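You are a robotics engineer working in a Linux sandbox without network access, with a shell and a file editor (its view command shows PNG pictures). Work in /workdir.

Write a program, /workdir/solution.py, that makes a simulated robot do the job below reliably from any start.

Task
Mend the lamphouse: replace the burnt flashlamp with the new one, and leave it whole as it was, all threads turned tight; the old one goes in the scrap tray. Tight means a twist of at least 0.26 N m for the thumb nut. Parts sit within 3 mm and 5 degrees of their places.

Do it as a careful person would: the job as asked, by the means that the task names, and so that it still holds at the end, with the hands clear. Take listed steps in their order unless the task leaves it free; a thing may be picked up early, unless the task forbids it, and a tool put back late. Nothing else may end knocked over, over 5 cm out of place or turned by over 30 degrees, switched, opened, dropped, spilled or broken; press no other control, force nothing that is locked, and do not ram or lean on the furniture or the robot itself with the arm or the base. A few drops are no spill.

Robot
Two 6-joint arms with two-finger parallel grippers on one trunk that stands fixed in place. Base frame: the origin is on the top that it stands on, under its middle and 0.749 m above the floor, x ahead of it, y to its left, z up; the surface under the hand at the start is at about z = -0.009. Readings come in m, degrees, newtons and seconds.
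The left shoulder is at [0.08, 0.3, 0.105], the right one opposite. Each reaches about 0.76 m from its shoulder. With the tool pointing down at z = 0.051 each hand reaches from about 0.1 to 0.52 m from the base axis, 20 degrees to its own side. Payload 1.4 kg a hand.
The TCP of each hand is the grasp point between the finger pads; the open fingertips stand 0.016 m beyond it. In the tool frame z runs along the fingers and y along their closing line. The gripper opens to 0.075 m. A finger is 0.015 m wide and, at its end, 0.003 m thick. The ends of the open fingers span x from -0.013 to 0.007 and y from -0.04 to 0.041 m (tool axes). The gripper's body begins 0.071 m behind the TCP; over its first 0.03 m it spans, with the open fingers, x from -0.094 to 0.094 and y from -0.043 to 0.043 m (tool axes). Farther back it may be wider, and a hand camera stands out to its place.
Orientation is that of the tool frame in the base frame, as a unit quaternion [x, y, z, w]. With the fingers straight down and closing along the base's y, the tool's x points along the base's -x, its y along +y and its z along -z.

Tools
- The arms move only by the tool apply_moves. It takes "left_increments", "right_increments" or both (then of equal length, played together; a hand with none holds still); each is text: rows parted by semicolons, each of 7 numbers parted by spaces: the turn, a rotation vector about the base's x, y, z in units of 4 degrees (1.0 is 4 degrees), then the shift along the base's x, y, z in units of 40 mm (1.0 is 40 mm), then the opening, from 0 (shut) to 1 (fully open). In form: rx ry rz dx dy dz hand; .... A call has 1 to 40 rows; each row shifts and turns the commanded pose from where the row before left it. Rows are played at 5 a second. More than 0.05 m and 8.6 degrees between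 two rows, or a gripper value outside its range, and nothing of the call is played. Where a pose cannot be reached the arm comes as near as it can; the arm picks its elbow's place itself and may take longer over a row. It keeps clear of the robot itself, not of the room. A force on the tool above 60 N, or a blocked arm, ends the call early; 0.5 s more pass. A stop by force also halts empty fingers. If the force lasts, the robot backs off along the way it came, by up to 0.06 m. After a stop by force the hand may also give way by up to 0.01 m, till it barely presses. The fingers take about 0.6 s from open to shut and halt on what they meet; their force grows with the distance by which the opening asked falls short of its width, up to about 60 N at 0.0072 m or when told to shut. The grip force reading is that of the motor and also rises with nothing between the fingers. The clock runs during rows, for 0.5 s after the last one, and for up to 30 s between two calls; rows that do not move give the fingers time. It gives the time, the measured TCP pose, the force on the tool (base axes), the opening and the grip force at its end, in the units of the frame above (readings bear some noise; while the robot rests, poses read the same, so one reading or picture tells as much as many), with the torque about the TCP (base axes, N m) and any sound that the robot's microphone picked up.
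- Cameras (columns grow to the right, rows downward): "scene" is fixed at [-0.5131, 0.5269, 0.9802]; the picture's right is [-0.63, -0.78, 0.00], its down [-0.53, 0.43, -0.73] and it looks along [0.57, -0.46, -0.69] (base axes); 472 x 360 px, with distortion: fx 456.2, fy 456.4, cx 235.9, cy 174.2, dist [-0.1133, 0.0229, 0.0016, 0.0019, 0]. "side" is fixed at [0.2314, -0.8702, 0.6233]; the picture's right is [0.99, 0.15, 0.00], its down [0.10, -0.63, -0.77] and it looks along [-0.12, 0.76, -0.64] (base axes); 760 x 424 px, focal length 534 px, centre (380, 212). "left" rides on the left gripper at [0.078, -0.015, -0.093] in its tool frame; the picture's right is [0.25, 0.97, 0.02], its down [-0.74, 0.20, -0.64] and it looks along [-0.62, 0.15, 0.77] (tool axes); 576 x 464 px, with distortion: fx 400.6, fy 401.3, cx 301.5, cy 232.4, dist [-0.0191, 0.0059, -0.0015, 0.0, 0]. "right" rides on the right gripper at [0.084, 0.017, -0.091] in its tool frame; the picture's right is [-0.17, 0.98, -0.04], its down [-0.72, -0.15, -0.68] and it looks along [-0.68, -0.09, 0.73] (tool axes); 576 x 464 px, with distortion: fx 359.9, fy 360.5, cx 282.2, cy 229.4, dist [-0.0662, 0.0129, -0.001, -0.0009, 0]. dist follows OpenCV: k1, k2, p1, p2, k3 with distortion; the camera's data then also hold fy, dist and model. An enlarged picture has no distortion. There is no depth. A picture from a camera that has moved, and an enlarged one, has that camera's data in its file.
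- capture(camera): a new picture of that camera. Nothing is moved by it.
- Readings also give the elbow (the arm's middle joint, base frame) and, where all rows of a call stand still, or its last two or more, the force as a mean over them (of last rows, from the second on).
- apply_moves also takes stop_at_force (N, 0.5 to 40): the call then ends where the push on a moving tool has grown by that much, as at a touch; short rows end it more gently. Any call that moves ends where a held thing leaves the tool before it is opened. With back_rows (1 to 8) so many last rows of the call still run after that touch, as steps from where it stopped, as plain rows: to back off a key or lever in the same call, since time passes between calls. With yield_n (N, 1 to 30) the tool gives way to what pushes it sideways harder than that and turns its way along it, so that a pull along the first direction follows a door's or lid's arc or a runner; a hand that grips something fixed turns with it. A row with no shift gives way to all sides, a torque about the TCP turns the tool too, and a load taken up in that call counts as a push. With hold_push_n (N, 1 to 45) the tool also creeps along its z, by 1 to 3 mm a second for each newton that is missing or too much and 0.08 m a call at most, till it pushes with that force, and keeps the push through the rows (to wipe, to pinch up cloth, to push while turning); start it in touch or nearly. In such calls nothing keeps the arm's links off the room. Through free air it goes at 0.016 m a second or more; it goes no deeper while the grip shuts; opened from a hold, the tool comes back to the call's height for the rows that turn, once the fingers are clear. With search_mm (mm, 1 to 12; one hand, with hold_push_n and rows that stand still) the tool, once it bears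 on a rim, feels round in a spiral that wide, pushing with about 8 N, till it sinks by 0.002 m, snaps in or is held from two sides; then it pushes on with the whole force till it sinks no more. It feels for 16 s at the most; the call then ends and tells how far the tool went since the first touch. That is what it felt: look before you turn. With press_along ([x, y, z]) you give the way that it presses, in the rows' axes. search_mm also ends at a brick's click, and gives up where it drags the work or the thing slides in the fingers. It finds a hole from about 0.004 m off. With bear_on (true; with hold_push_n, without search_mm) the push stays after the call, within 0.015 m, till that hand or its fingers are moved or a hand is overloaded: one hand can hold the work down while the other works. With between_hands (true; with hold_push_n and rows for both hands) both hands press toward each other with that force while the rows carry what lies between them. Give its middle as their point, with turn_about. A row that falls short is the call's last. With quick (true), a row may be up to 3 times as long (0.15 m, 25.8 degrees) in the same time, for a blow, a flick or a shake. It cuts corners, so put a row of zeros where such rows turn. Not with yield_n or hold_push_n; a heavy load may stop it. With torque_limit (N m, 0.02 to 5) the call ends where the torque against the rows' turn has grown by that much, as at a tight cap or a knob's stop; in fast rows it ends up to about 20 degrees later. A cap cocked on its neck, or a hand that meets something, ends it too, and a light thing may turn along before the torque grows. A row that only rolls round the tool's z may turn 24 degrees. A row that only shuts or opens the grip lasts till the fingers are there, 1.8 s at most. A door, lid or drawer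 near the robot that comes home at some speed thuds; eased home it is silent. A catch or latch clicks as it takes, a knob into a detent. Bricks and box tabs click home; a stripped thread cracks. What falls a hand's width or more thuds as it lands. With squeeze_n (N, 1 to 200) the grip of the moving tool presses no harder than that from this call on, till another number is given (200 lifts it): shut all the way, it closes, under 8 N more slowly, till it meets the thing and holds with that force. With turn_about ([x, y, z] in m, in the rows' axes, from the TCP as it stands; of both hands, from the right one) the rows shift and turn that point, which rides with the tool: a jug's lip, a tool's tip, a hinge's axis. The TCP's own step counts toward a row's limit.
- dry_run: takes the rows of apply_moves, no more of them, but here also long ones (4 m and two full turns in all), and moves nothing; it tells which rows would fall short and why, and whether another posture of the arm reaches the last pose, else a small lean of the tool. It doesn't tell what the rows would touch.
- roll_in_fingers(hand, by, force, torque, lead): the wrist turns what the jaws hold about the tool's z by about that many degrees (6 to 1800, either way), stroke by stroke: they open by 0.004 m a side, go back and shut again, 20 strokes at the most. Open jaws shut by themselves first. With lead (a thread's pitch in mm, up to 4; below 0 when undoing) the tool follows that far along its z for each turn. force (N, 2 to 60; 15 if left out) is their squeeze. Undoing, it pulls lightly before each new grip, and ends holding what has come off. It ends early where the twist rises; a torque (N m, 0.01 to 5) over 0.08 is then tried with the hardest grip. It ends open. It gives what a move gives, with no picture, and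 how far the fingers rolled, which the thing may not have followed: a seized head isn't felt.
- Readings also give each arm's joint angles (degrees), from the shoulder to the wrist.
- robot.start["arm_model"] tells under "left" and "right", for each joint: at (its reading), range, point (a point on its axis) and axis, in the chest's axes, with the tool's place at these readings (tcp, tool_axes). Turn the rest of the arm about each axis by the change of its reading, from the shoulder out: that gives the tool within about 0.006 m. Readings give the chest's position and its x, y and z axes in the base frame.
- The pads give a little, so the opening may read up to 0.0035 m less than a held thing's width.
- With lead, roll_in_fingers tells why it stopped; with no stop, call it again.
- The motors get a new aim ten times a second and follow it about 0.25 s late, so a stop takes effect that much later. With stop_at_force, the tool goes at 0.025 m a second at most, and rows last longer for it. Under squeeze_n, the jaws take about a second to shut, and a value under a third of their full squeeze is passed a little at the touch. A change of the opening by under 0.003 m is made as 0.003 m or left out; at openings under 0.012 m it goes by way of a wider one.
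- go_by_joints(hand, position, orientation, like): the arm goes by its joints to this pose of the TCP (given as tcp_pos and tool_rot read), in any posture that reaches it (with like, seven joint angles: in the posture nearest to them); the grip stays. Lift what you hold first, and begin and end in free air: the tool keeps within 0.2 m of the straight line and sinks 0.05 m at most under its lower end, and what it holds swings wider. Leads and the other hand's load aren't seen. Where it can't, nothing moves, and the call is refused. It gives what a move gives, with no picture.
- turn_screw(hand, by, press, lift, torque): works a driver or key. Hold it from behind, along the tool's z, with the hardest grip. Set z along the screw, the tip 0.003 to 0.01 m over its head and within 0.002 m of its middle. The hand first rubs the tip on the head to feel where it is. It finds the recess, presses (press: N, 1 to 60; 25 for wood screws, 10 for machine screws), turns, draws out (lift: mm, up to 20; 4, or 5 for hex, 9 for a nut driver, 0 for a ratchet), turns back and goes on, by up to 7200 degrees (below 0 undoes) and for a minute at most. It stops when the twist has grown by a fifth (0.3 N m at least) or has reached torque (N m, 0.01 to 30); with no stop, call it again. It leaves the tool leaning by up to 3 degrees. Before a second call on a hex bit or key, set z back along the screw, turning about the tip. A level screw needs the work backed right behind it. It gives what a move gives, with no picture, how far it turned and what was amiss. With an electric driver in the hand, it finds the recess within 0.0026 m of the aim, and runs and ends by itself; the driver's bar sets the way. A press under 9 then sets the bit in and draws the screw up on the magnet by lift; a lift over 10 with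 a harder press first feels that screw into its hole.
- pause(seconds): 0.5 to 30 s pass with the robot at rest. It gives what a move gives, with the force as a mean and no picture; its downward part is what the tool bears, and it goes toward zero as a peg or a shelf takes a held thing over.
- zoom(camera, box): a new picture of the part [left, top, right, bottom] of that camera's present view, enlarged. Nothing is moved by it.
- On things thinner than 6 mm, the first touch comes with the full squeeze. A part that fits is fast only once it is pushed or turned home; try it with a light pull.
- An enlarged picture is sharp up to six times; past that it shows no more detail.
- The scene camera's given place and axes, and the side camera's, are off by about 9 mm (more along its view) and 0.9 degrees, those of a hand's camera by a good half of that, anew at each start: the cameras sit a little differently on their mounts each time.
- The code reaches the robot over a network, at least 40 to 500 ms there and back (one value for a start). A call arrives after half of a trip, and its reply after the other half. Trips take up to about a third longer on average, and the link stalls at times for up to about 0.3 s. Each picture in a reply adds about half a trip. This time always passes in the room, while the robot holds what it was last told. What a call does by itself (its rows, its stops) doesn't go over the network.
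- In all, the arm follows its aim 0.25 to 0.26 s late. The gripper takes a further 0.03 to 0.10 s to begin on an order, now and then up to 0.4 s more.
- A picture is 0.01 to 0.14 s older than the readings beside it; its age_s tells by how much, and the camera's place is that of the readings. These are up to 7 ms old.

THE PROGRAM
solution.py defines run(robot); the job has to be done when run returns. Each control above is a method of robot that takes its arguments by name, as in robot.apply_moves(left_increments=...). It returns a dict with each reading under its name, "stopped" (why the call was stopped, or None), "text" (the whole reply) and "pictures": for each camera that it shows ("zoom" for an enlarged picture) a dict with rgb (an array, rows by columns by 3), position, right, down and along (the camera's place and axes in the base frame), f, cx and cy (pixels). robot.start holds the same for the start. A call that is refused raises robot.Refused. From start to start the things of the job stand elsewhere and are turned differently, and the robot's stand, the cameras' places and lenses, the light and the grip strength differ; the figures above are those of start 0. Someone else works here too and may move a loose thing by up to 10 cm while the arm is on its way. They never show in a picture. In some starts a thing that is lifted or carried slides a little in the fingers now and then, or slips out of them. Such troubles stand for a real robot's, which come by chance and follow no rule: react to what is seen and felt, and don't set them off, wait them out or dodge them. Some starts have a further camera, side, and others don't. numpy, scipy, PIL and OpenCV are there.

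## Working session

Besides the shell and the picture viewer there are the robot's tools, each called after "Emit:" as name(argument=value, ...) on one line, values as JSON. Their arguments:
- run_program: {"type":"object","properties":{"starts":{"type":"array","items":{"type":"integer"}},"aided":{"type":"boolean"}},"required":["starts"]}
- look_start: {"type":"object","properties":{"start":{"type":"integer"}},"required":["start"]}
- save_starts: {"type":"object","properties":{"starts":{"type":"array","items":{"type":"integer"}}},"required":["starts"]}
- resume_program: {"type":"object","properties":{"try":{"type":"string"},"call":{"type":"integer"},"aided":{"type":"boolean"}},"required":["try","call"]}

Start 0 reads:
time_s: 0.0
left_tcp_pos: [0.3964, 0.2956, 0.12]
left_tool_rot: [0.0, 1.0, -0.003, -0.01]
left_force: [-0.3, -0.5, -0.1]
left_ft_torque: [-0.02, 0.0, 0.01]
left_finger_gap: 0.075
left_grasp_force: 0.0
left_joint angles: [0.5, 25.3, 0.0, 74.9, 80.9, 89.7, 0.6]
left_elbow: [0.193, 0.299, 0.3442]
right_tcp_pos: [0.3053, -0.296, 0.1252]
right_tool_rot: [0.0, 1.0, 0.003, -0.011]
right_force: [-1.4, -0.1, 0.5]
right_ft_torque: [0.01, 0.0, -0.02]
right_finger_gap: 0.075
right_grasp_force: 0.0
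right_joint angles: [0.6, 4.8, 0.0, 99.7, 76.7, 89.6, 0.6]
right_elbow: [0.102, -0.3001, 0.3678]
chest position: [-0.0001, 0.0001, 0.1048]
chest axes: [[1.0, 0.0, 0.0], [0.0, 1.0, 0.0], [0.0, 0.0, 1.0]]
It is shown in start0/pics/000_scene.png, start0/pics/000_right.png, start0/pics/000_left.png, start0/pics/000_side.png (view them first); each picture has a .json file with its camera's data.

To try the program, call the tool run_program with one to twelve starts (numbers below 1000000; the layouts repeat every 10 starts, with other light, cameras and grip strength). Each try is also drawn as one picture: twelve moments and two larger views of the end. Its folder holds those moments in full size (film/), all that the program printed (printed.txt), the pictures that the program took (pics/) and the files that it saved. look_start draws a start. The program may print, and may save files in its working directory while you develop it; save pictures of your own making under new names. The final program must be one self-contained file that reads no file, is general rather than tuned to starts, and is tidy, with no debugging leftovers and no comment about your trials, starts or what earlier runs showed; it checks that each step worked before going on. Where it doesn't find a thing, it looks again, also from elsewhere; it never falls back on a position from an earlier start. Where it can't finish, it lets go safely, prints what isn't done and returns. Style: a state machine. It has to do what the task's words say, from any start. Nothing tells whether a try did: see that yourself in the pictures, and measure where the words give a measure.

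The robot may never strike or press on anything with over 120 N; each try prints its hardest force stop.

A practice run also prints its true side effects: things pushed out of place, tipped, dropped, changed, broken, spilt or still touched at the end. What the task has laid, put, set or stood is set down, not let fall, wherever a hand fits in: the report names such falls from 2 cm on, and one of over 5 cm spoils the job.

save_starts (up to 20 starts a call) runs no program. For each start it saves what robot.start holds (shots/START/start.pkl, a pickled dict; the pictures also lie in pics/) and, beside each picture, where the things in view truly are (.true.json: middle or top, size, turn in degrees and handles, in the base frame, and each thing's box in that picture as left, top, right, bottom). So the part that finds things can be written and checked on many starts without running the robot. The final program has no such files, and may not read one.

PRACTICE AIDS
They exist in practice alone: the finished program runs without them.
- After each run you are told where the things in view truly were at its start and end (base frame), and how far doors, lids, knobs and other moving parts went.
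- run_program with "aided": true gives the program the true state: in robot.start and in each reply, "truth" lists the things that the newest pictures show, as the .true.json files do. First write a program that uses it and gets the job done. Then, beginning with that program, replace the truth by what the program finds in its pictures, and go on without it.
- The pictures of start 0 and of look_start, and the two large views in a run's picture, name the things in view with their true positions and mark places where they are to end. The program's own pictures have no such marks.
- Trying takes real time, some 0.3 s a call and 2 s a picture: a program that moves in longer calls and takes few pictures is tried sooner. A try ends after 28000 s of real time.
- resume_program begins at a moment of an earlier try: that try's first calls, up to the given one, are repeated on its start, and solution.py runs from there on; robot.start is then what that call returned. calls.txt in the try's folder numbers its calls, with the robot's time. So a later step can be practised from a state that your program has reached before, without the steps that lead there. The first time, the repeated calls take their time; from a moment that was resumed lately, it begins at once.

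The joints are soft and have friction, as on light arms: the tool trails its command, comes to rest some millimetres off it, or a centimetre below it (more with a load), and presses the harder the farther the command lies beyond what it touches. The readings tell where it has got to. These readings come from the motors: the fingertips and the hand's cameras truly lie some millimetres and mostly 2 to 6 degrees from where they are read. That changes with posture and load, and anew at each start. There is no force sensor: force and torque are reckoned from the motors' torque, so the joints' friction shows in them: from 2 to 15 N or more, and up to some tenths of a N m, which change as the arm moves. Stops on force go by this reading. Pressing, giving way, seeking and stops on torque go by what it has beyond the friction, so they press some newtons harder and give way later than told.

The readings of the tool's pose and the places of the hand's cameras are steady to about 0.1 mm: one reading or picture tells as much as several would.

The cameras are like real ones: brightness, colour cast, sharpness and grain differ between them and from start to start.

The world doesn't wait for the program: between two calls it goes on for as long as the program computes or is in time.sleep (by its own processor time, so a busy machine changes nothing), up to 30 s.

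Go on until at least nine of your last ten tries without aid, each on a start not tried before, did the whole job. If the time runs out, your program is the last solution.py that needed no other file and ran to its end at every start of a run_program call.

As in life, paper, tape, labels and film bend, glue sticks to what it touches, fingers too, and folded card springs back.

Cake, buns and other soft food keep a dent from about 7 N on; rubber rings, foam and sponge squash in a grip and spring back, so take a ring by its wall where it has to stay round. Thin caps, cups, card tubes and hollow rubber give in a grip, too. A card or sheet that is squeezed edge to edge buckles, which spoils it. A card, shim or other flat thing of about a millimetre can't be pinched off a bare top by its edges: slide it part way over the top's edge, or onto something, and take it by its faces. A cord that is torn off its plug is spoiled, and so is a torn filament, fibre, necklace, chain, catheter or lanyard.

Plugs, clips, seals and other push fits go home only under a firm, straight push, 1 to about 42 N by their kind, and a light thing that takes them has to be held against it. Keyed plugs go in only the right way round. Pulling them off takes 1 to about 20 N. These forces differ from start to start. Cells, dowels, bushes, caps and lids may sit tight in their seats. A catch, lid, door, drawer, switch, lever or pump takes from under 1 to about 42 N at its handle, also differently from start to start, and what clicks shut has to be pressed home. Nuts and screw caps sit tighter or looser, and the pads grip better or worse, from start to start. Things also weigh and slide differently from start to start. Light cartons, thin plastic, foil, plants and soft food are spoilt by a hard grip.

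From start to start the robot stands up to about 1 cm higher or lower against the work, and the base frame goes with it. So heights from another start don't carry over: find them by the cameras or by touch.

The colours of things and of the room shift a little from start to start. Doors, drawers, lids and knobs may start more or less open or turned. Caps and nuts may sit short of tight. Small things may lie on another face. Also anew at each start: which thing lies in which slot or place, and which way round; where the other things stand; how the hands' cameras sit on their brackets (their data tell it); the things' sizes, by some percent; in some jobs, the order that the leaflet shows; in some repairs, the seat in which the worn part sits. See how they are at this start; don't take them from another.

```bash
cd /workdir; ls -laR . | head -50; cat start0/pics/*.json; nproc; free -g; python3 -c "import cv2, scipy, numpy; print(cv2.__version__, scipy.__version__, numpy.__version__)"; pip list 2>/dev/null
```

```text
.:
total 16
drwxr-xr-x  4 agent agent 4096 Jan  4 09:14 .
drwxr-xr-x 22 root  root  4096 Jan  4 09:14 ..
drwxr-xr-x  2 agent agent 4096 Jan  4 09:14 pics
drwxr-xr-x  3 agent agent 4096 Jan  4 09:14 start0

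./pics:
total 8
drwxr-xr-x 2 agent agent 4096 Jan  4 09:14 .
drwxr-xr-x 4 agent agent 4096 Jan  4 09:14 ..

./start0:
total 12
drwxr-xr-x 3 agent agent 4096 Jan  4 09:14 .
drwxr-xr-x 4 agent agent 4096 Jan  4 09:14 ..
drwxr-xr-x 2 agent agent 4096 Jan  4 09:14 pics

./start0/pics:
total 1468
drwxr-xr-x 2 agent agent   4096 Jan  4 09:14 .
drwxr-xr-x 3 agent agent   4096 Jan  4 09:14 ..
-rw-r--r-- 1 agent agent    274 Jan  1  1970 000_left.json
-rw-r--r-- 1 agent agent 282214 Jan  1  1970 000_left.png
-rw-r--r-- 1 agent agent    277 Jan  1  1970 000_right.json
-rw-r--r-- 1 agent agent 415130 Jan  1  1970 000_right.png
-rw-r--r-- 1 agent agent    277 Jan  1  1970 000_scene.json
-rw-r--r-- 1 agent agent 242590 Jan  1  1970 000_scene.png
-rw-r--r-- 1 agent agent    197 Jan  1  1970 000_side.json
-rw-r--r-- 1 agent agent 532027 Jan  1  1970 000_side.png
{"position": [0.3205, 0.2808, 0.2139], "right": [-0.2495, 0.9683, -0.0165], "down": [0.7539, 0.2048, 0.6242], "along": [0.6078, 0.1433, -0.781], "f": 400.6, "cx": 301.5, "cy": 232.4, "fy": 401.3, "dist": [-0.0191, 0.0059, -0.0015, 0.0, 0], "model": "radial", "age_s": 0.027}{"position": [0.2233, -0.2786, 0.2173], "right": [0.1736, 0.984, 0.0412], "down": [0.7302, -0.1566, 0.665], "along": [0.6608, -0.0854, -0.7457], "f": 359.9, "cx": 282.2, "cy": 229.4, "fy": 360.5, "dist": [-0.0662, 0.0129, -0.001, -0.0009, 0], "model": "radial", "age_s": 0.025}{"position": [-0.5131, 0.5269, 0.9802], "right": [-0.6265, -0.7794, 0.0], "down": [-0.534, 0.4292, -0.7285], "along": [0.5678, -0.4564, -0.6851], "f": 456.2, "cx": 235.9, "cy": 174.2, "fy": 456.4, "dist": [-0.1133, 0.0229, 0.0016, 0.0019, 0], "model": "radial", "age_s": 0.096}{"position": [0.2314, -0.8702, 0.6233], "right": [0.9881, 0.1535, 0.0], "down": [0.0976, -0.628, -0.7721], "along":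 [-0.1185, 0.7629, -0.6355], "f": 534.4, "cx": 380.0, "cy": 212.0, "age_s": 0.127}2
               total        used        free      shared  buff/cache   available
Mem:               3           0           3           0           0           3
Swap:              0           0           0
4.12.0 1.16.1 2.3.5
```

View /workdir/start0/pics/000_scene.png

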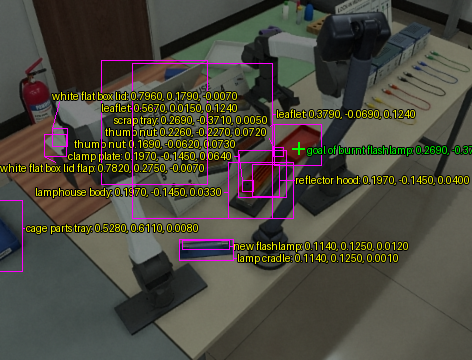

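View /workdir/start0/pics/000_side.png

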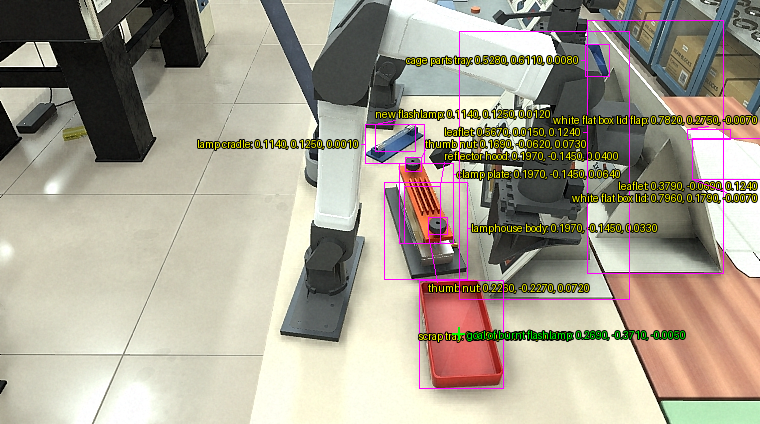

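View /workdir/start0/pics/000_left.png

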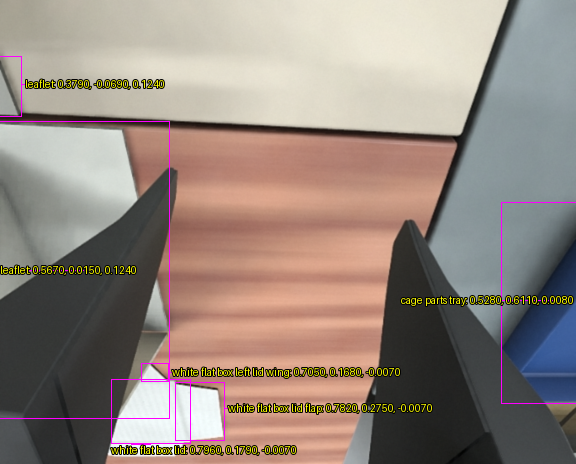

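View /workdir/start0/pics/000_right.png

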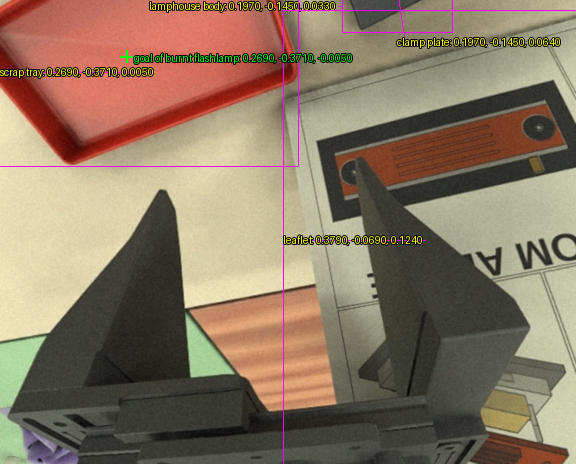

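Emit:
save_starts(starts=[0,1,2,3,4,5,6,7,8,9,10,11,12,13,14,15,16,17,18,19])

```text
shots/0: start.pkl, pics/000_scene.true.json, pics/000_right.true.json, pics/000_left.true.json, pics/000_side.true.json
shots/1: start.pkl, pics/000_scene.true.json, pics/000_right.true.json, pics/000_left.true.json, pics/000_side.true.json
shots/2: start.pkl, pics/000_scene.true.json, pics/000_right.true.json, pics/000_left.true.json, pics/000_side.true.json
shots/3: start.pkl, pics/000_scene.true.json, pics/000_right.true.json, pics/000_left.true.json, pics/000_side.true.json
shots/4: start.pkl, 
shots/5: start.pkl, pics/000_scene.true.json, pics/000_right.true.json, pics/000_left.true.json, pics/000_side.true.json
shots/6: start.pkl, pics/000_scene.true.json, pics/000_right.true.json, pics/000_left.true.json, pics/000_side.true.json
shots/7: start.pkl, pics/000_scene.true.json, pics/000_right.true.json, pics/000_left.true.json, pics/000_side.true.json
shots/8: start.pkl, pics/000_scene.true.json, pics/000_right.true.json, pics/000_left.true.json, pics/000_side.true.json
shots/9: start.pkl, pics/000_scene.true.json, pics/000_right.true.json, pics/000_left.true.json, pics/000_side.true.json
shots/10: start.pkl, pics/000_scene.true.json, pics/000_right.true.json, pics/000_left.true.json, pics/000_side.true.json
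shots/11: start.pkl, pics/000_scene.true.json, pics/000_right.true.json, pics/000_left.true.json, pics/000_side.true.json
shots/12: start.pkl, pics/000_scene.true.json, pics/000_right.true.json, pics/000_left.true.json, pics/000_side.true.json
shots/13: start.pkl, pics/000_scene.true.json, pics/000_right.true.json, pics/000_left.true.json, pics/000_side.true.json
shots/14: start.pkl, 
shots/15: start.pkl, pics/000_scene.true.json, pics/000_right.true.json, pics/000_left.true.json, pics/000_side.true.json
shots/16: start.pkl, pics/000_scene.true.json, pics/000_right.true.json, pics/000_left.true.json, pics/000_side.true.json
shots/17: start.pkl, pics/000_scene.true.json, pics/000_right.true.json, pics/000_left.true.json, pics/000_side.true.json
shots/18: start.pkl, pics/000_scene.true.json, pics/000_right.true.json, pics/000_left.true.json, pics/000_side.true.json
shots/19: start.pkl, pics/000_scene.true.json, pics/000_right.true.json, pics/000_left.true.json, pics/000_side.true.json
```

```bash
cd /workdir; ls -R shots/0 shots/4; for f in shots/0/pics/*.true.json; do echo $f; cat $f; echo; done; python3 -c "
import pickle
for s in (0,4):
  d=pickle.load(open(f'shots/{s}/start.pkl','rb'))
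  for k,v in d.items():
    if k=='pictures':
        for c,p in v.items(): print(c,{a:(b.shape if hasattr(b,'shape') else b) for a,b in p.items()})
    else: print(k,v)
"
```

```text
shots/0:
pics
start.pkl

shots/0/pics:
000_left.json
000_left.png
000_left.true.json
000_right.json
000_right.png
000_right.true.json
000_scene.json
000_scene.png
000_scene.true.json
000_side.json
000_side.png
000_side.true.json

shots/4:
pics
start.pkl

shots/4/pics:
000_left.json
000_left.png
000_right.json
000_right.png
000_scene.json
000_scene.png
000_side.json
000_side.png
shots/0/pics/000_left.true.json
{"time_s": 0.0, "things": [{"name": "lamphouse body", "centre": [0.197, -0.145, 0.033], "size": [0.236, 0.092, 0.083], "yaw": -71.0, "tilt": 0, "foot_top_z": [-0.009, 0.074]}, {"name": "new flashlamp", "centre": [0.114, 0.125, 0.012], "size": [0.123, 0.012, 0.012], "yaw": 58.0, "tilt": 13, "foot_top_z": [0.004, 0.019]}, {"name": "reflector hood", "centre": [0.197, -0.145, 0.04], "size": [0.146, 0.035, 0.029], "yaw": -71.0, "tilt": 0, "foot_top_z": [0.026, 0.055]}, {"name": "clamp plate", "centre": [0.197, -0.145, 0.064], "size": [0.205, 0.045, 0.018], "yaw": -71.0, "tilt": 0, "foot_top_z": [0.055, 0.073]}, {"name": "thumb nut", "centre": [0.169, -0.062, 0.073], "size": [0.028, 0.028, 0.016], "yaw": 103.0, "tilt": 0, "foot_top_z": [0.064, 0.081]}, {"name": "thumb nut", "centre": [0.226, -0.227, 0.072], "size": [0.028, 0.028, 0.016], "yaw": -31.0, "tilt": 0, "foot_top_z": [0.064, 0.081]}, {"name": "scrap", "top": [0.269, -0.371, -0.005], "size": [0.165, 0.087], "yaw": -78.0}, {"name": "scrap tray", "centre": [0.269, -0.371, 0.005], "size": [0.171, 0.093, 0.027], "yaw": -78.0, "tilt": 0, "foot_top_z": [-0.009, 0.018]}, {"name": "leaflet", "centre": [0.379, -0.069, 0.124], "size": [0.42,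 0.193, 0.265], "yaw": -81.0, "tilt": 0, "foot_top_z": [-0.009, 0.256], "box": [-2, 56, 21, 116]}, {"name": "leaflet", "centre": [0.567, 0.015, 0.124], "size": [0.42, 0.193, 0.265], "yaw": 99.0, "tilt": 0, "foot_top_z": [-0.009, 0.256], "box": [-2, 121, 169, 418]}, {"name": "lamp cradle", "centre": [0.114, 0.125, 0.001], "size": [0.144, 0.049, 0.021], "yaw": -122.0, "tilt": 0, "foot_top_z": [-0.009, 0.012]}, {"name": "white flat box left lid wing", "centre": [0.705, 0.168, -0.007], "handles": [[0.688, 0.178, -0.007]], "moves": "turns", "axis": [-0.15, 0.99, 0.0], "pivot": [0.725, 0.168, -0.007], "now": 0.0, "shut_open": [90.0, 0.0], "box": [141, 363, 168, 381]}, {"name": "cage parts tray", "centre": [0.528, 0.611, 0.008], "size": [0.142, 0.224, 0.034], "yaw": -81.0, "tilt": 0, "foot_top_z": [-0.009, 0.025], "box": [501, 202, 605, 403]}, {"name": "white flat box lid flap", "centre": [0.782, 0.275, -0.007], "handles": [[0.779, 0.289, -0.007]], "moves": "turns", "axis": [0.99, 0.15, 0.0], "pivot": [0.785, 0.254, -0.007], "now": 0.0, "shut_open": [90.0, 0.0], "box": [175, 382, 224, 440]}, {"name": "white flat box lid", "centre": [0.796, 0.179, -0.007], "moves": "turns", "axis": [0.99, 0.15, 0.0], "pivot": [0.808, 0.103, -0.007], "now": 0.0, "shut_open": [90.0, 0.0], "box": [111, 379, 190, 443]}]}
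shots/0/pics/000_right.true.json
{"time_s": 0.0, "things": [{"name": "lamphouse body", "centre": [0.197, -0.145, 0.033], "size": [0.236, 0.092, 0.083], "yaw": -71.0, "tilt": 0, "foot_top_z": [-0.009, 0.074], "box": [342, -16, 452, 32]}, {"name": "new flashlamp", "centre": [0.114, 0.125, 0.012], "size": [0.123, 0.012, 0.012], "yaw": 58.0, "tilt": 13, "foot_top_z": [0.004, 0.019]}, {"name": "reflector hood", "centre": [0.197, -0.145, 0.04], "size": [0.146, 0.035, 0.029], "yaw": -71.0, "tilt": 0, "foot_top_z": [0.026, 0.055]}, {"name": "clamp plate", "centre": [0.197, -0.145, 0.064], "size": [0.205, 0.045, 0.018], "yaw": -71.0, "tilt": 0, "foot_top_z": [0.055, 0.073], "box": [397, -15, 411, -10]}, {"name": "thumb nut", "centre": [0.169, -0.062, 0.073], "size": [0.028, 0.028, 0.016], "yaw": 103.0, "tilt": 0, "foot_top_z": [0.064, 0.081]}, {"name": "thumb nut", "centre": [0.226, -0.227, 0.072], "size": [0.028, 0.028, 0.016], "yaw": -31.0, "tilt": 0, "foot_top_z": [0.064, 0.081]}, {"name": "scrap", "top": [0.269, -0.371, -0.005], "size": [0.165, 0.087], "yaw": -78.0}, {"name": "scrap tray", "centre": [0.269, -0.371, 0.005], "size": [0.171, 0.093, 0.027], "yaw": -78.0, "tilt": 0, "foot_top_z": [-0.009, 0.018], "box": [-20, -16, 298, 166]}, {"name": "leaflet", "centre": [0.379, -0.069, 0.124], "size": [0.42, 0.193, 0.265], "yaw": -81.0, "tilt": 0, "foot_top_z": [-0.009, 0.256], "box": [283, 10, 578, 474]}, {"name": "leaflet", "centre": [0.567, 0.015, 0.124], "size": [0.42, 0.193, 0.265], "yaw": 99.0, "tilt": 0, "foot_top_z": [-0.009, 0.256]}, {"name": "lamp cradle", "centre": [0.114, 0.125, 0.001], "size": [0.144, 0.049, 0.021], "yaw": -122.0, "tilt": 0, "foot_top_z": [-0.009, 0.012]}, {"name": "white flat box left lid wing", "centre": [0.705, 0.168, -0.007], "handles": [[0.688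, 0.178, -0.007]], "moves": "turns", "axis": [-0.15, 0.99, 0.0], "pivot": [0.725, 0.168, -0.007], "now": 0.0, "shut_open": [90.0, 0.0]}, {"name": "cage parts tray", "centre": [0.528, 0.611, 0.008], "size": [0.142, 0.224, 0.034], "yaw": -81.0, "tilt": 0, "foot_top_z": [-0.009, 0.025]}, {"name": "white flat box lid flap", "centre": [0.782, 0.275, -0.007], "handles": [[0.779, 0.289, -0.007]], "moves": "turns", "axis": [0.99, 0.15, 0.0], "pivot": [0.785, 0.254, -0.007], "now": 0.0, "shut_open": [90.0, 0.0]}, {"name": "white flat box lid", "centre": [0.796, 0.179, -0.007], "moves": "turns", "axis": [0.99, 0.15, 0.0], "pivot": [0.808, 0.103, -0.007], "now": 0.0, "shut_open": [90.0, 0.0]}]}
shots/0/pics/000_scene.true.json
{"time_s": 0.0, "things": [{"name": "lamphouse body", "centre": [0.197, -0.145, 0.033], "size": [0.236, 0.092, 0.083], "yaw": -71.0, "tilt": 0, "foot_top_z": [-0.009, 0.074], "box": [228, 162, 293, 218]}, {"name": "new flashlamp", "centre": [0.114, 0.125, 0.012], "size": [0.123, 0.012, 0.012], "yaw": 58.0, "tilt": 13, "foot_top_z": [0.004, 0.019], "box": [182, 240, 229, 249]}, {"name": "reflector hood", "centre": [0.197, -0.145, 0.04], "size": [0.146, 0.035, 0.029], "yaw": -71.0, "tilt": 0, "foot_top_z": [0.026, 0.055], "box": [252, 164, 279, 196]}, {"name": "clamp plate", "centre": [0.197, -0.145, 0.064], "size": [0.205, 0.045, 0.018], "yaw": -71.0, "tilt": 0, "foot_top_z": [0.055, 0.073], "box": [238, 150, 286, 197]}, {"name": "thumb nut", "centre": [0.169, -0.062, 0.073], "size": [0.028, 0.028, 0.016], "yaw": 103.0, "tilt": 0, "foot_top_z": [0.064, 0.081], "box": [242, 180, 253, 191]}, {"name": "thumb nut", "centre": [0.226, -0.227, 0.072], "size": [0.028, 0.028, 0.016], "yaw": -31.0, "tilt": 0, "foot_top_z": [0.064, 0.081], "box": [273, 147, 283, 156]}, {"name":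 "scrap", "top": [0.269, -0.371, -0.005], "size": [0.165, 0.087], "yaw": -78.0}, {"name": "scrap tray", "centre": [0.269, -0.371, 0.005], "size": [0.171, 0.093, 0.027], "yaw": -78.0, "tilt": 0, "foot_top_z": [-0.009, 0.018], "box": [274, 124, 321, 165]}, {"name": "leaflet", "centre": [0.379, -0.069, 0.124], "size": [0.42, 0.193, 0.265], "yaw": -81.0, "tilt": 0, "foot_top_z": [-0.009, 0.256], "box": [132, 63, 272, 218]}, {"name": "leaflet", "centre": [0.567, 0.015, 0.124], "size": [0.42, 0.193, 0.265], "yaw": 99.0, "tilt": 0, "foot_top_z": [-0.009, 0.256], "box": [101, 60, 207, 184]}, {"name": "lamp cradle", "centre": [0.114, 0.125, 0.001], "size": [0.144, 0.049, 0.021], "yaw": -122.0, "tilt": 0, "foot_top_z": [-0.009, 0.012], "box": [179, 239, 233, 260]}, {"name": "white flat box left lid wing", "centre": [0.705, 0.168, -0.007], "handles": [[0.688, 0.178, -0.007]], "moves": "turns", "axis": [-0.15, 0.99, 0.0], "pivot": [0.725, 0.168, -0.007], "now": 0.0, "shut_open": [90.0, 0.0]}, {"name": "cage parts tray", "centre": [0.528, 0.611, 0.008], "size": [0.142, 0.224, 0.034], "yaw": -81.0, "tilt": 0, "foot_top_z": [-0.009, 0.025], "box": [-15, 200, 22, 271]}, {"name": "white flat box lid flap", "centre": [0.782, 0.275, -0.007], "handles": [[0.779, 0.289, -0.007]], "moves": "turns", "axis": [0.99, 0.15, 0.0], "pivot": [0.785, 0.254, -0.007], "now": 0.0, "shut_open": [90.0, 0.0], "box": [44, 134, 66, 156]}, {"name": "white flat box lid", "centre": [0.796, 0.179, -0.007], "moves": "turns", "axis": [0.99, 0.15, 0.0], "pivot": [0.808, 0.103, -0.007], "now": 0.0, "shut_open": [90.0, 0.0], "box": [52, 128, 67, 146]}]}
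shots/0/pics/000_side.true.json
{"time_s": 0.0, "things": [{"name": "lamphouse body", "centre": [0.197, -0.145, 0.033], "size": [0.236, 0.092, 0.083], "yaw": -71.0, "tilt": 0, "foot_top_z": [-0.009, 0.074], "box": [384, 182, 467, 279]}, {"name": "new flashlamp", "centre": [0.114, 0.125, 0.012], "size": [0.123, 0.012, 0.012], "yaw": 58.0, "tilt": 13, "foot_top_z": [0.004, 0.019], "box": [375, 124, 415, 151]}, {"name": "reflector hood", "centre": [0.197, -0.145, 0.04], "size": [0.146, 0.035, 0.029], "yaw": -71.0, "tilt": 0, "foot_top_z": [0.026, 0.055], "box": [404, 186, 440, 243]}, {"name": "clamp plate", "centre": [0.197, -0.145, 0.064], "size": [0.205, 0.045, 0.018], "yaw": -71.0, "tilt": 0, "foot_top_z": [0.055, 0.073], "box": [399, 163, 453, 243]}, {"name": "thumb nut", "centre": [0.169, -0.062, 0.073], "size": [0.028, 0.028, 0.016], "yaw": 103.0, "tilt": 0, "foot_top_z": [0.064, 0.081], "box": [405, 157, 421, 171]}, {"name": "thumb nut", "centre": [0.226, -0.227, 0.072], "size": [0.028, 0.028, 0.016], "yaw": -31.0, "tilt": 0, "foot_top_z": [0.064, 0.081], "box": [428, 217, 447, 234]}, {"name": "scrap", "top": [0.269, -0.371, -0.005], "size": [0.165, 0.087], "yaw": -78.0}, {"name": "scrap tray", "centre": [0.269, -0.371, 0.005], "size": [0.171, 0.093, 0.027], "yaw": -78.0, "tilt": 0, "foot_top_z": [-0.009, 0.018], "box": [419, 280, 503, 388]}, {"name": "leaflet", "centre": [0.379, -0.069, 0.124], "size": [0.42, 0.193, 0.265], "yaw": -81.0, "tilt": 0, "foot_top_z": [-0.009, 0.256], "box": [459, 31, 629, 299]}, {"name": "leaflet", "centre": [0.567, 0.015, 0.124], "size": [0.42, 0.193, 0.265], "yaw": 99.0, "tilt": 0, "foot_top_z": [-0.009, 0.256], "box": [587, 20, 723, 273]}, {"name": "lamp cradle", "centre": [0.114, 0.125, 0.001], "size": [0.144, 0.049, 0.021], "yaw": -122.0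, "tilt": 0, "foot_top_z": [-0.009, 0.012], "box": [365, 124, 424, 163]}, {"name": "white flat box left lid wing", "centre": [0.705, 0.168, -0.007], "handles": [[0.688, 0.178, -0.007]], "moves": "turns", "axis": [-0.15, 0.99, 0.0], "pivot": [0.725, 0.168, -0.007], "now": 0.0, "shut_open": [90.0, 0.0]}, {"name": "cage parts tray", "centre": [0.528, 0.611, 0.008], "size": [0.142, 0.224, 0.034], "yaw": -81.0, "tilt": 0, "foot_top_z": [-0.009, 0.025], "box": [585, 44, 609, 76]}, {"name": "white flat box lid flap", "centre": [0.782, 0.275, -0.007], "handles": [[0.779, 0.289, -0.007]], "moves": "turns", "axis": [0.99, 0.15, 0.0], "pivot": [0.785, 0.254, -0.007], "now": 0.0, "shut_open": [90.0, 0.0], "box": [687, 129, 730, 139]}, {"name": "white flat box lid", "centre": [0.796, 0.179, -0.007], "moves": "turns", "axis": [0.99, 0.15, 0.0], "pivot": [0.808, 0.103, -0.007], "now": 0.0, "shut_open": [90.0, 0.0], "box": [692, 138, 760, 179]}]}
stopped None
text time_s: 0.0
left_tcp_pos: [0.3964, 0.2956, 0.12]
left_tool_rot: [0.0, 1.0, -0.003, -0.01]
left_force: [-0.3, -0.5, -0.1]
left_ft_torque: [-0.02, 0.0, 0.01]
left_finger_gap: 0.075
left_grasp_force: 0.0
left_joint angles: [0.5, 25.3, 0.0, 74.9, 80.9, 89.7, 0.6]
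left_elbow: [0.193, 0.299, 0.3442]
right_tcp_pos: [0.3053, -0.296, 0.1252]
right_tool_rot: [0.0, 1.0, 0.003, -0.011]
right_force: [-1.4, -0.1, 0.5]
right_ft_torque: [0.01, 0.0, -0.02]
right_finger_gap: 0.075
right_grasp_force: 0.0
right_joint angles: [0.6, 4.8, 0.0, 99.7, 76.7, 89.6, 0.6]
right_elbow: [0.102, -0.3001, 0.3678]
chest position: [-0.0001, 0.0001, 0.1048]
chest axes: [[1.0, 0.0, 0.0], [0.0, 1.0, 0.0], [0.0, 0.0, 1.0]]
time_s 0.0
left_tcp_pos [0.3964, 0.2956, 0.12]
left_tool_rot [0.0, 1.0, -0.003, -0.01]
left_force [-0.3, -0.5, -0.1]
left_ft_torque [-0.02, 0.0, 0.01]
left_finger_gap 0.075
left_grasp_force 0.0
left_joint angles [0.5, 25.3, 0.0, 74.9, 80.9, 89.7, 0.6]
left_elbow [0.193, 0.299, 0.3442]
right_tcp_pos [0.3053, -0.296, 0.1252]
right_tool_rot [0.0, 1.0, 0.003, -0.011]
right_force [-1.4, -0.1, 0.5]
right_ft_torque [0.01, 0.0, -0.02]
right_finger_gap 0.075
right_grasp_force 0.0
right_joint angles [0.6, 4.8, 0.0, 99.7, 76.7, 89.6, 0.6]
right_elbow [0.102, -0.3001, 0.3678]
chest position [-0.0001, 0.0001, 0.1048]
chest axes [[1.0, 0.0, 0.0], [0.0, 1.0, 0.0], [0.0, 0.0, 1.0]]
scene {'position': (3,), 'right': (3,), 'down': (3,), 'along': (3,), 'f': 456.2, 'cx': 235.9, 'cy': 174.2, 'fy': 456.4, 'dist': (5,), 'model': 'radial', 'age_s': 0.096, 'rgb': (360, 472, 3)}
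right {'position': (3,), 'right': (3,), 'down': (3,), 'along': (3,), 'f': 359.9, 'cx': 282.2, 'cy': 229.4, 'fy': 360.5, 'dist': (5,), 'model': 'radial', 'age_s': 0.025, 'rgb': (464, 576, 3)}
left {'position': (3,), 'right': (3,), 'down': (3,), 'along': (3,), 'f': 400.6, 'cx': 301.5, 'cy': 232.4, 'fy': 401.3, 'dist': (5,), 'model': 'radial', 'age_s': 0.027, 'rgb': (464, 576, 3)}
side {'position': (3,), 'right': (3,), 'down': (3,), 'along': (3,), 'f': 534.4, 'cx': 380.0, 'cy': 212.0, 'age_s': 0.127, 'rgb': (424, 760, 3)}
arm_model {'left': {'at': [0.55, 25.33, 0.01, 74.85, 80.87, 89.73, 0.58], 'range': [[-148.0, 173.0], [-88.0, 118.0], [0.0, 0.0], [2.0, 175.0], [-88.0, 88.0], [2.0, 178.0], [-118.0, 118.0]], 'point': [[0.06, 0.3, -0.0409], [0.08, 0.2998, 0.0], [0.08, 0.2998, 0.0], [0.193, 0.2987, 0.2386], [0.4447, 0.2963, 0.2544], [0.4828, 0.296, 0.1797], [0.4427, 0.2962, 0.1451]], 'axis': [[0.0, 0.0, -1.0], [0.0095, 1.0, 0.0], [0.0, 0.0, 0.0], [0.0095, 1.0, 0.0], [0.0095, 1.0, 0.0], [0.9998, -0.0095, -0.0185], [0.0185, 0.0046, 0.9998]], 'slides': [False, False, False, False, False, False, False], 'tcp': [0.3963, 0.2956, 0.0149], 'tool_axes': [[-0.9998, -0.0006, 0.0185], [-0.0007, 1.0, -0.0046], [-0.0185, -0.0046, -0.9998]]}, 'right': {'at': [0.57, 4.82, 0.0, 99.73, 76.66, 89.61, 0.61], 'range': [[-148.0, 173.0], [-88.0, 118.0], [0.0, 0.0], [2.0, 175.0], [-88.0, 88.0], [2.0, 178.0], [-118.0, 118.0]], 'point': [[0.06, -0.3, -0.0409], [0.08, -0.2998, 0.0], [0.08, -0.2998, 0.0], [0.1022, -0.2996, 0.2631], [0.3544, -0.2971, 0.2597], [0.3923, -0.2967, 0.1849], [0.3521, -0.2969, 0.1504]], 'axis': [[0.0, 0.0, 1.0], [-0.0099, 1.0, 0.0], [0.0, 0.0, 0.0], [-0.0099, 1.0, 0.0], [-0.0099, 1.0, 0.0], [-0.9997, -0.0099, 0.021], [-0.021, 0.0067, -0.9998]], 'slides': [False, False, False, False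, False, False, False], 'tcp': [0.3053, -0.296, 0.0203], 'tool_axes': [[-0.9998, 0.0008, 0.021], [0.0009, 1.0, 0.0066], [-0.021, 0.0067, -0.9998]]}}
stopped None
text time_s: 0.0
left_tcp_pos: [0.3056, 0.2962, 0.1191]
left_tool_rot: [-0.001, 1.0, -0.002, -0.003]
left_force: [0.6, 0.9, 0.3]
left_ft_torque: [-0.01, 0.03, 0.01]
left_finger_gap: 0.0749
left_grasp_force: 0.1
left_joint angles: [0.6, 4.3, 0.0, 101.6, 74.6, 89.7, 0.7]
left_elbow: [0.1001, 0.3001, 0.3681]
right_tcp_pos: [0.3954, -0.2955, 0.1222]
right_tool_rot: [0.0, 1.0, 0.003, -0.019]
right_force: [-0.1, -0.1, 0.2]
right_ft_torque: [-0.02, 0.01, -0.01]
right_finger_gap: 0.0749
right_grasp_force: 0.0
right_joint angles: [0.5, 26.2, 0.0, 73.3, 82.6, 89.6, 0.6]
right_elbow: [0.196, -0.2992, 0.342]
chest position: [-0.0, -0.0, 0.1052]
chest axes: [[1.0, 0.0, 0.0], [0.0, 1.0, 0.0], [0.0, 0.0, 1.0]]
time_s 0.0
left_tcp_pos [0.3056, 0.2962, 0.1191]
left_tool_rot [-0.001, 1.0, -0.002, -0.003]
left_force [0.6, 0.9, 0.3]
left_ft_torque [-0.01, 0.03, 0.01]
left_finger_gap 0.0749
left_grasp_force 0.1
left_joint angles [0.6, 4.3, 0.0, 101.6, 74.6, 89.7, 0.7]
left_elbow [0.1001, 0.3001, 0.3681]
right_tcp_pos [0.3954, -0.2955, 0.1222]
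right_tool_rot [0.0, 1.0, 0.003, -0.019]
right_force [-0.1, -0.1, 0.2]
right_ft_torque [-0.02, 0.01, -0.01]
right_finger_gap 0.0749
right_grasp_force 0.0
right_joint angles [0.5, 26.2, 0.0, 73.3, 82.6, 89.6, 0.6]
right_elbow [0.196, -0.2992, 0.342]
chest position [-0.0, -0.0, 0.1052]
chest axes [[1.0, 0.0, 0.0], [0.0, 1.0, 0.0], [0.0, 0.0, 1.0]]
scene {'position': (3,), 'right': (3,), 'down': (3,), 'along': (3,), 'f': 438.6, 'cx': 221.8, 'cy': 182.2, 'fy': 439.3, 'dist': (5,), 'model': 'radial', 'age_s': 0.025, 'rgb': (360, 472, 3)}
right {'position': (3,), 'right': (3,), 'down': (3,), 'along': (3,), 'f': 370.1, 'cx': 286.4, 'cy': 226.7, 'fy': 370.1, 'dist': (5,), 'model': 'radial', 'age_s': 0.04, 'rgb': (464, 576, 3)}
left {'position': (3,), 'right': (3,), 'down': (3,), 'along': (3,), 'f': 366.2, 'cx': 297.0, 'cy': 236.7, 'fy': 366.1, 'dist': (5,), 'model': 'radial', 'age_s': 0.027, 'rgb': (464, 576, 3)}
side {'position': (3,), 'right': (3,), 'down': (3,), 'along': (3,), 'f': 582.5, 'cx': 380.0, 'cy': 212.0, 'age_s': 0.023, 'rgb': (424, 760, 3)}
arm_model {'left': {'at': [0.55, 4.26, 0.01, 101.61, 74.56, 89.73, 0.66], 'range': [[-148.0, 173.0], [-88.0, 118.0], [0.0, 0.0], [2.0, 175.0], [-88.0, 88.0], [2.0, 178.0], [-118.0, 118.0]], 'point': [[0.06, 0.3, -0.0409], [0.08, 0.2998, 0.0], [0.08, 0.2998, 0.0], [0.0996, 0.2996, 0.2633], [0.3517, 0.2972, 0.254], [0.3906, 0.2968, 0.1797], [0.3508, 0.297, 0.1447]], 'axis': [[0.0, 0.0, -1.0], [0.0097, 1.0, 0.0], [0.0, 0.0, 0.0], [0.0097, 1.0, 0.0], [0.0097, 1.0, 0.0], [0.9999, -0.0097, -0.0075], [0.0076, 0.0046, 1.0]], 'slides': [False, False, False, False, False, False, False], 'tcp': [0.3058, 0.2963, 0.0141], 'tool_axes': [[-1.0, -0.0018, 0.0076], [-0.0018, 1.0, -0.0046], [-0.0076, -0.0046, -1.0]]}, 'right': {'at': [0.53, 26.18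, 0.0, 73.33, 82.58, 89.61, 0.56], 'range': [[-148.0, 173.0], [-88.0, 118.0], [0.0, 0.0], [2.0, 175.0], [-88.0, 88.0], [2.0, 178.0], [-118.0, 118.0]], 'point': [[0.06, -0.3, -0.0409], [0.08, -0.2998, 0.0], [0.08, -0.2998, 0.0], [0.1965, -0.2987, 0.237], [0.448, -0.2964, 0.2557], [0.4848, -0.2961, 0.1803], [0.444, -0.2962, 0.1465]], 'axis': [[0.0, 0.0, 1.0], [-0.0093, 1.0, 0.0], [0.0, 0.0, 0.0], [-0.0093, 1.0, 0.0], [-0.0093, 1.0, 0.0], [-0.9993, -0.0092, 0.0364], [-0.0365, 0.0064, -0.9993]], 'slides': [False, False, False, False, False, False, False], 'tcp': [0.3953, -0.2954, 0.0172], 'tool_axes': [[-0.9993, 0.0005, 0.0365], [0.0007, 1.0, 0.0064], [-0.0365, 0.0064, -0.9993]]}}
```

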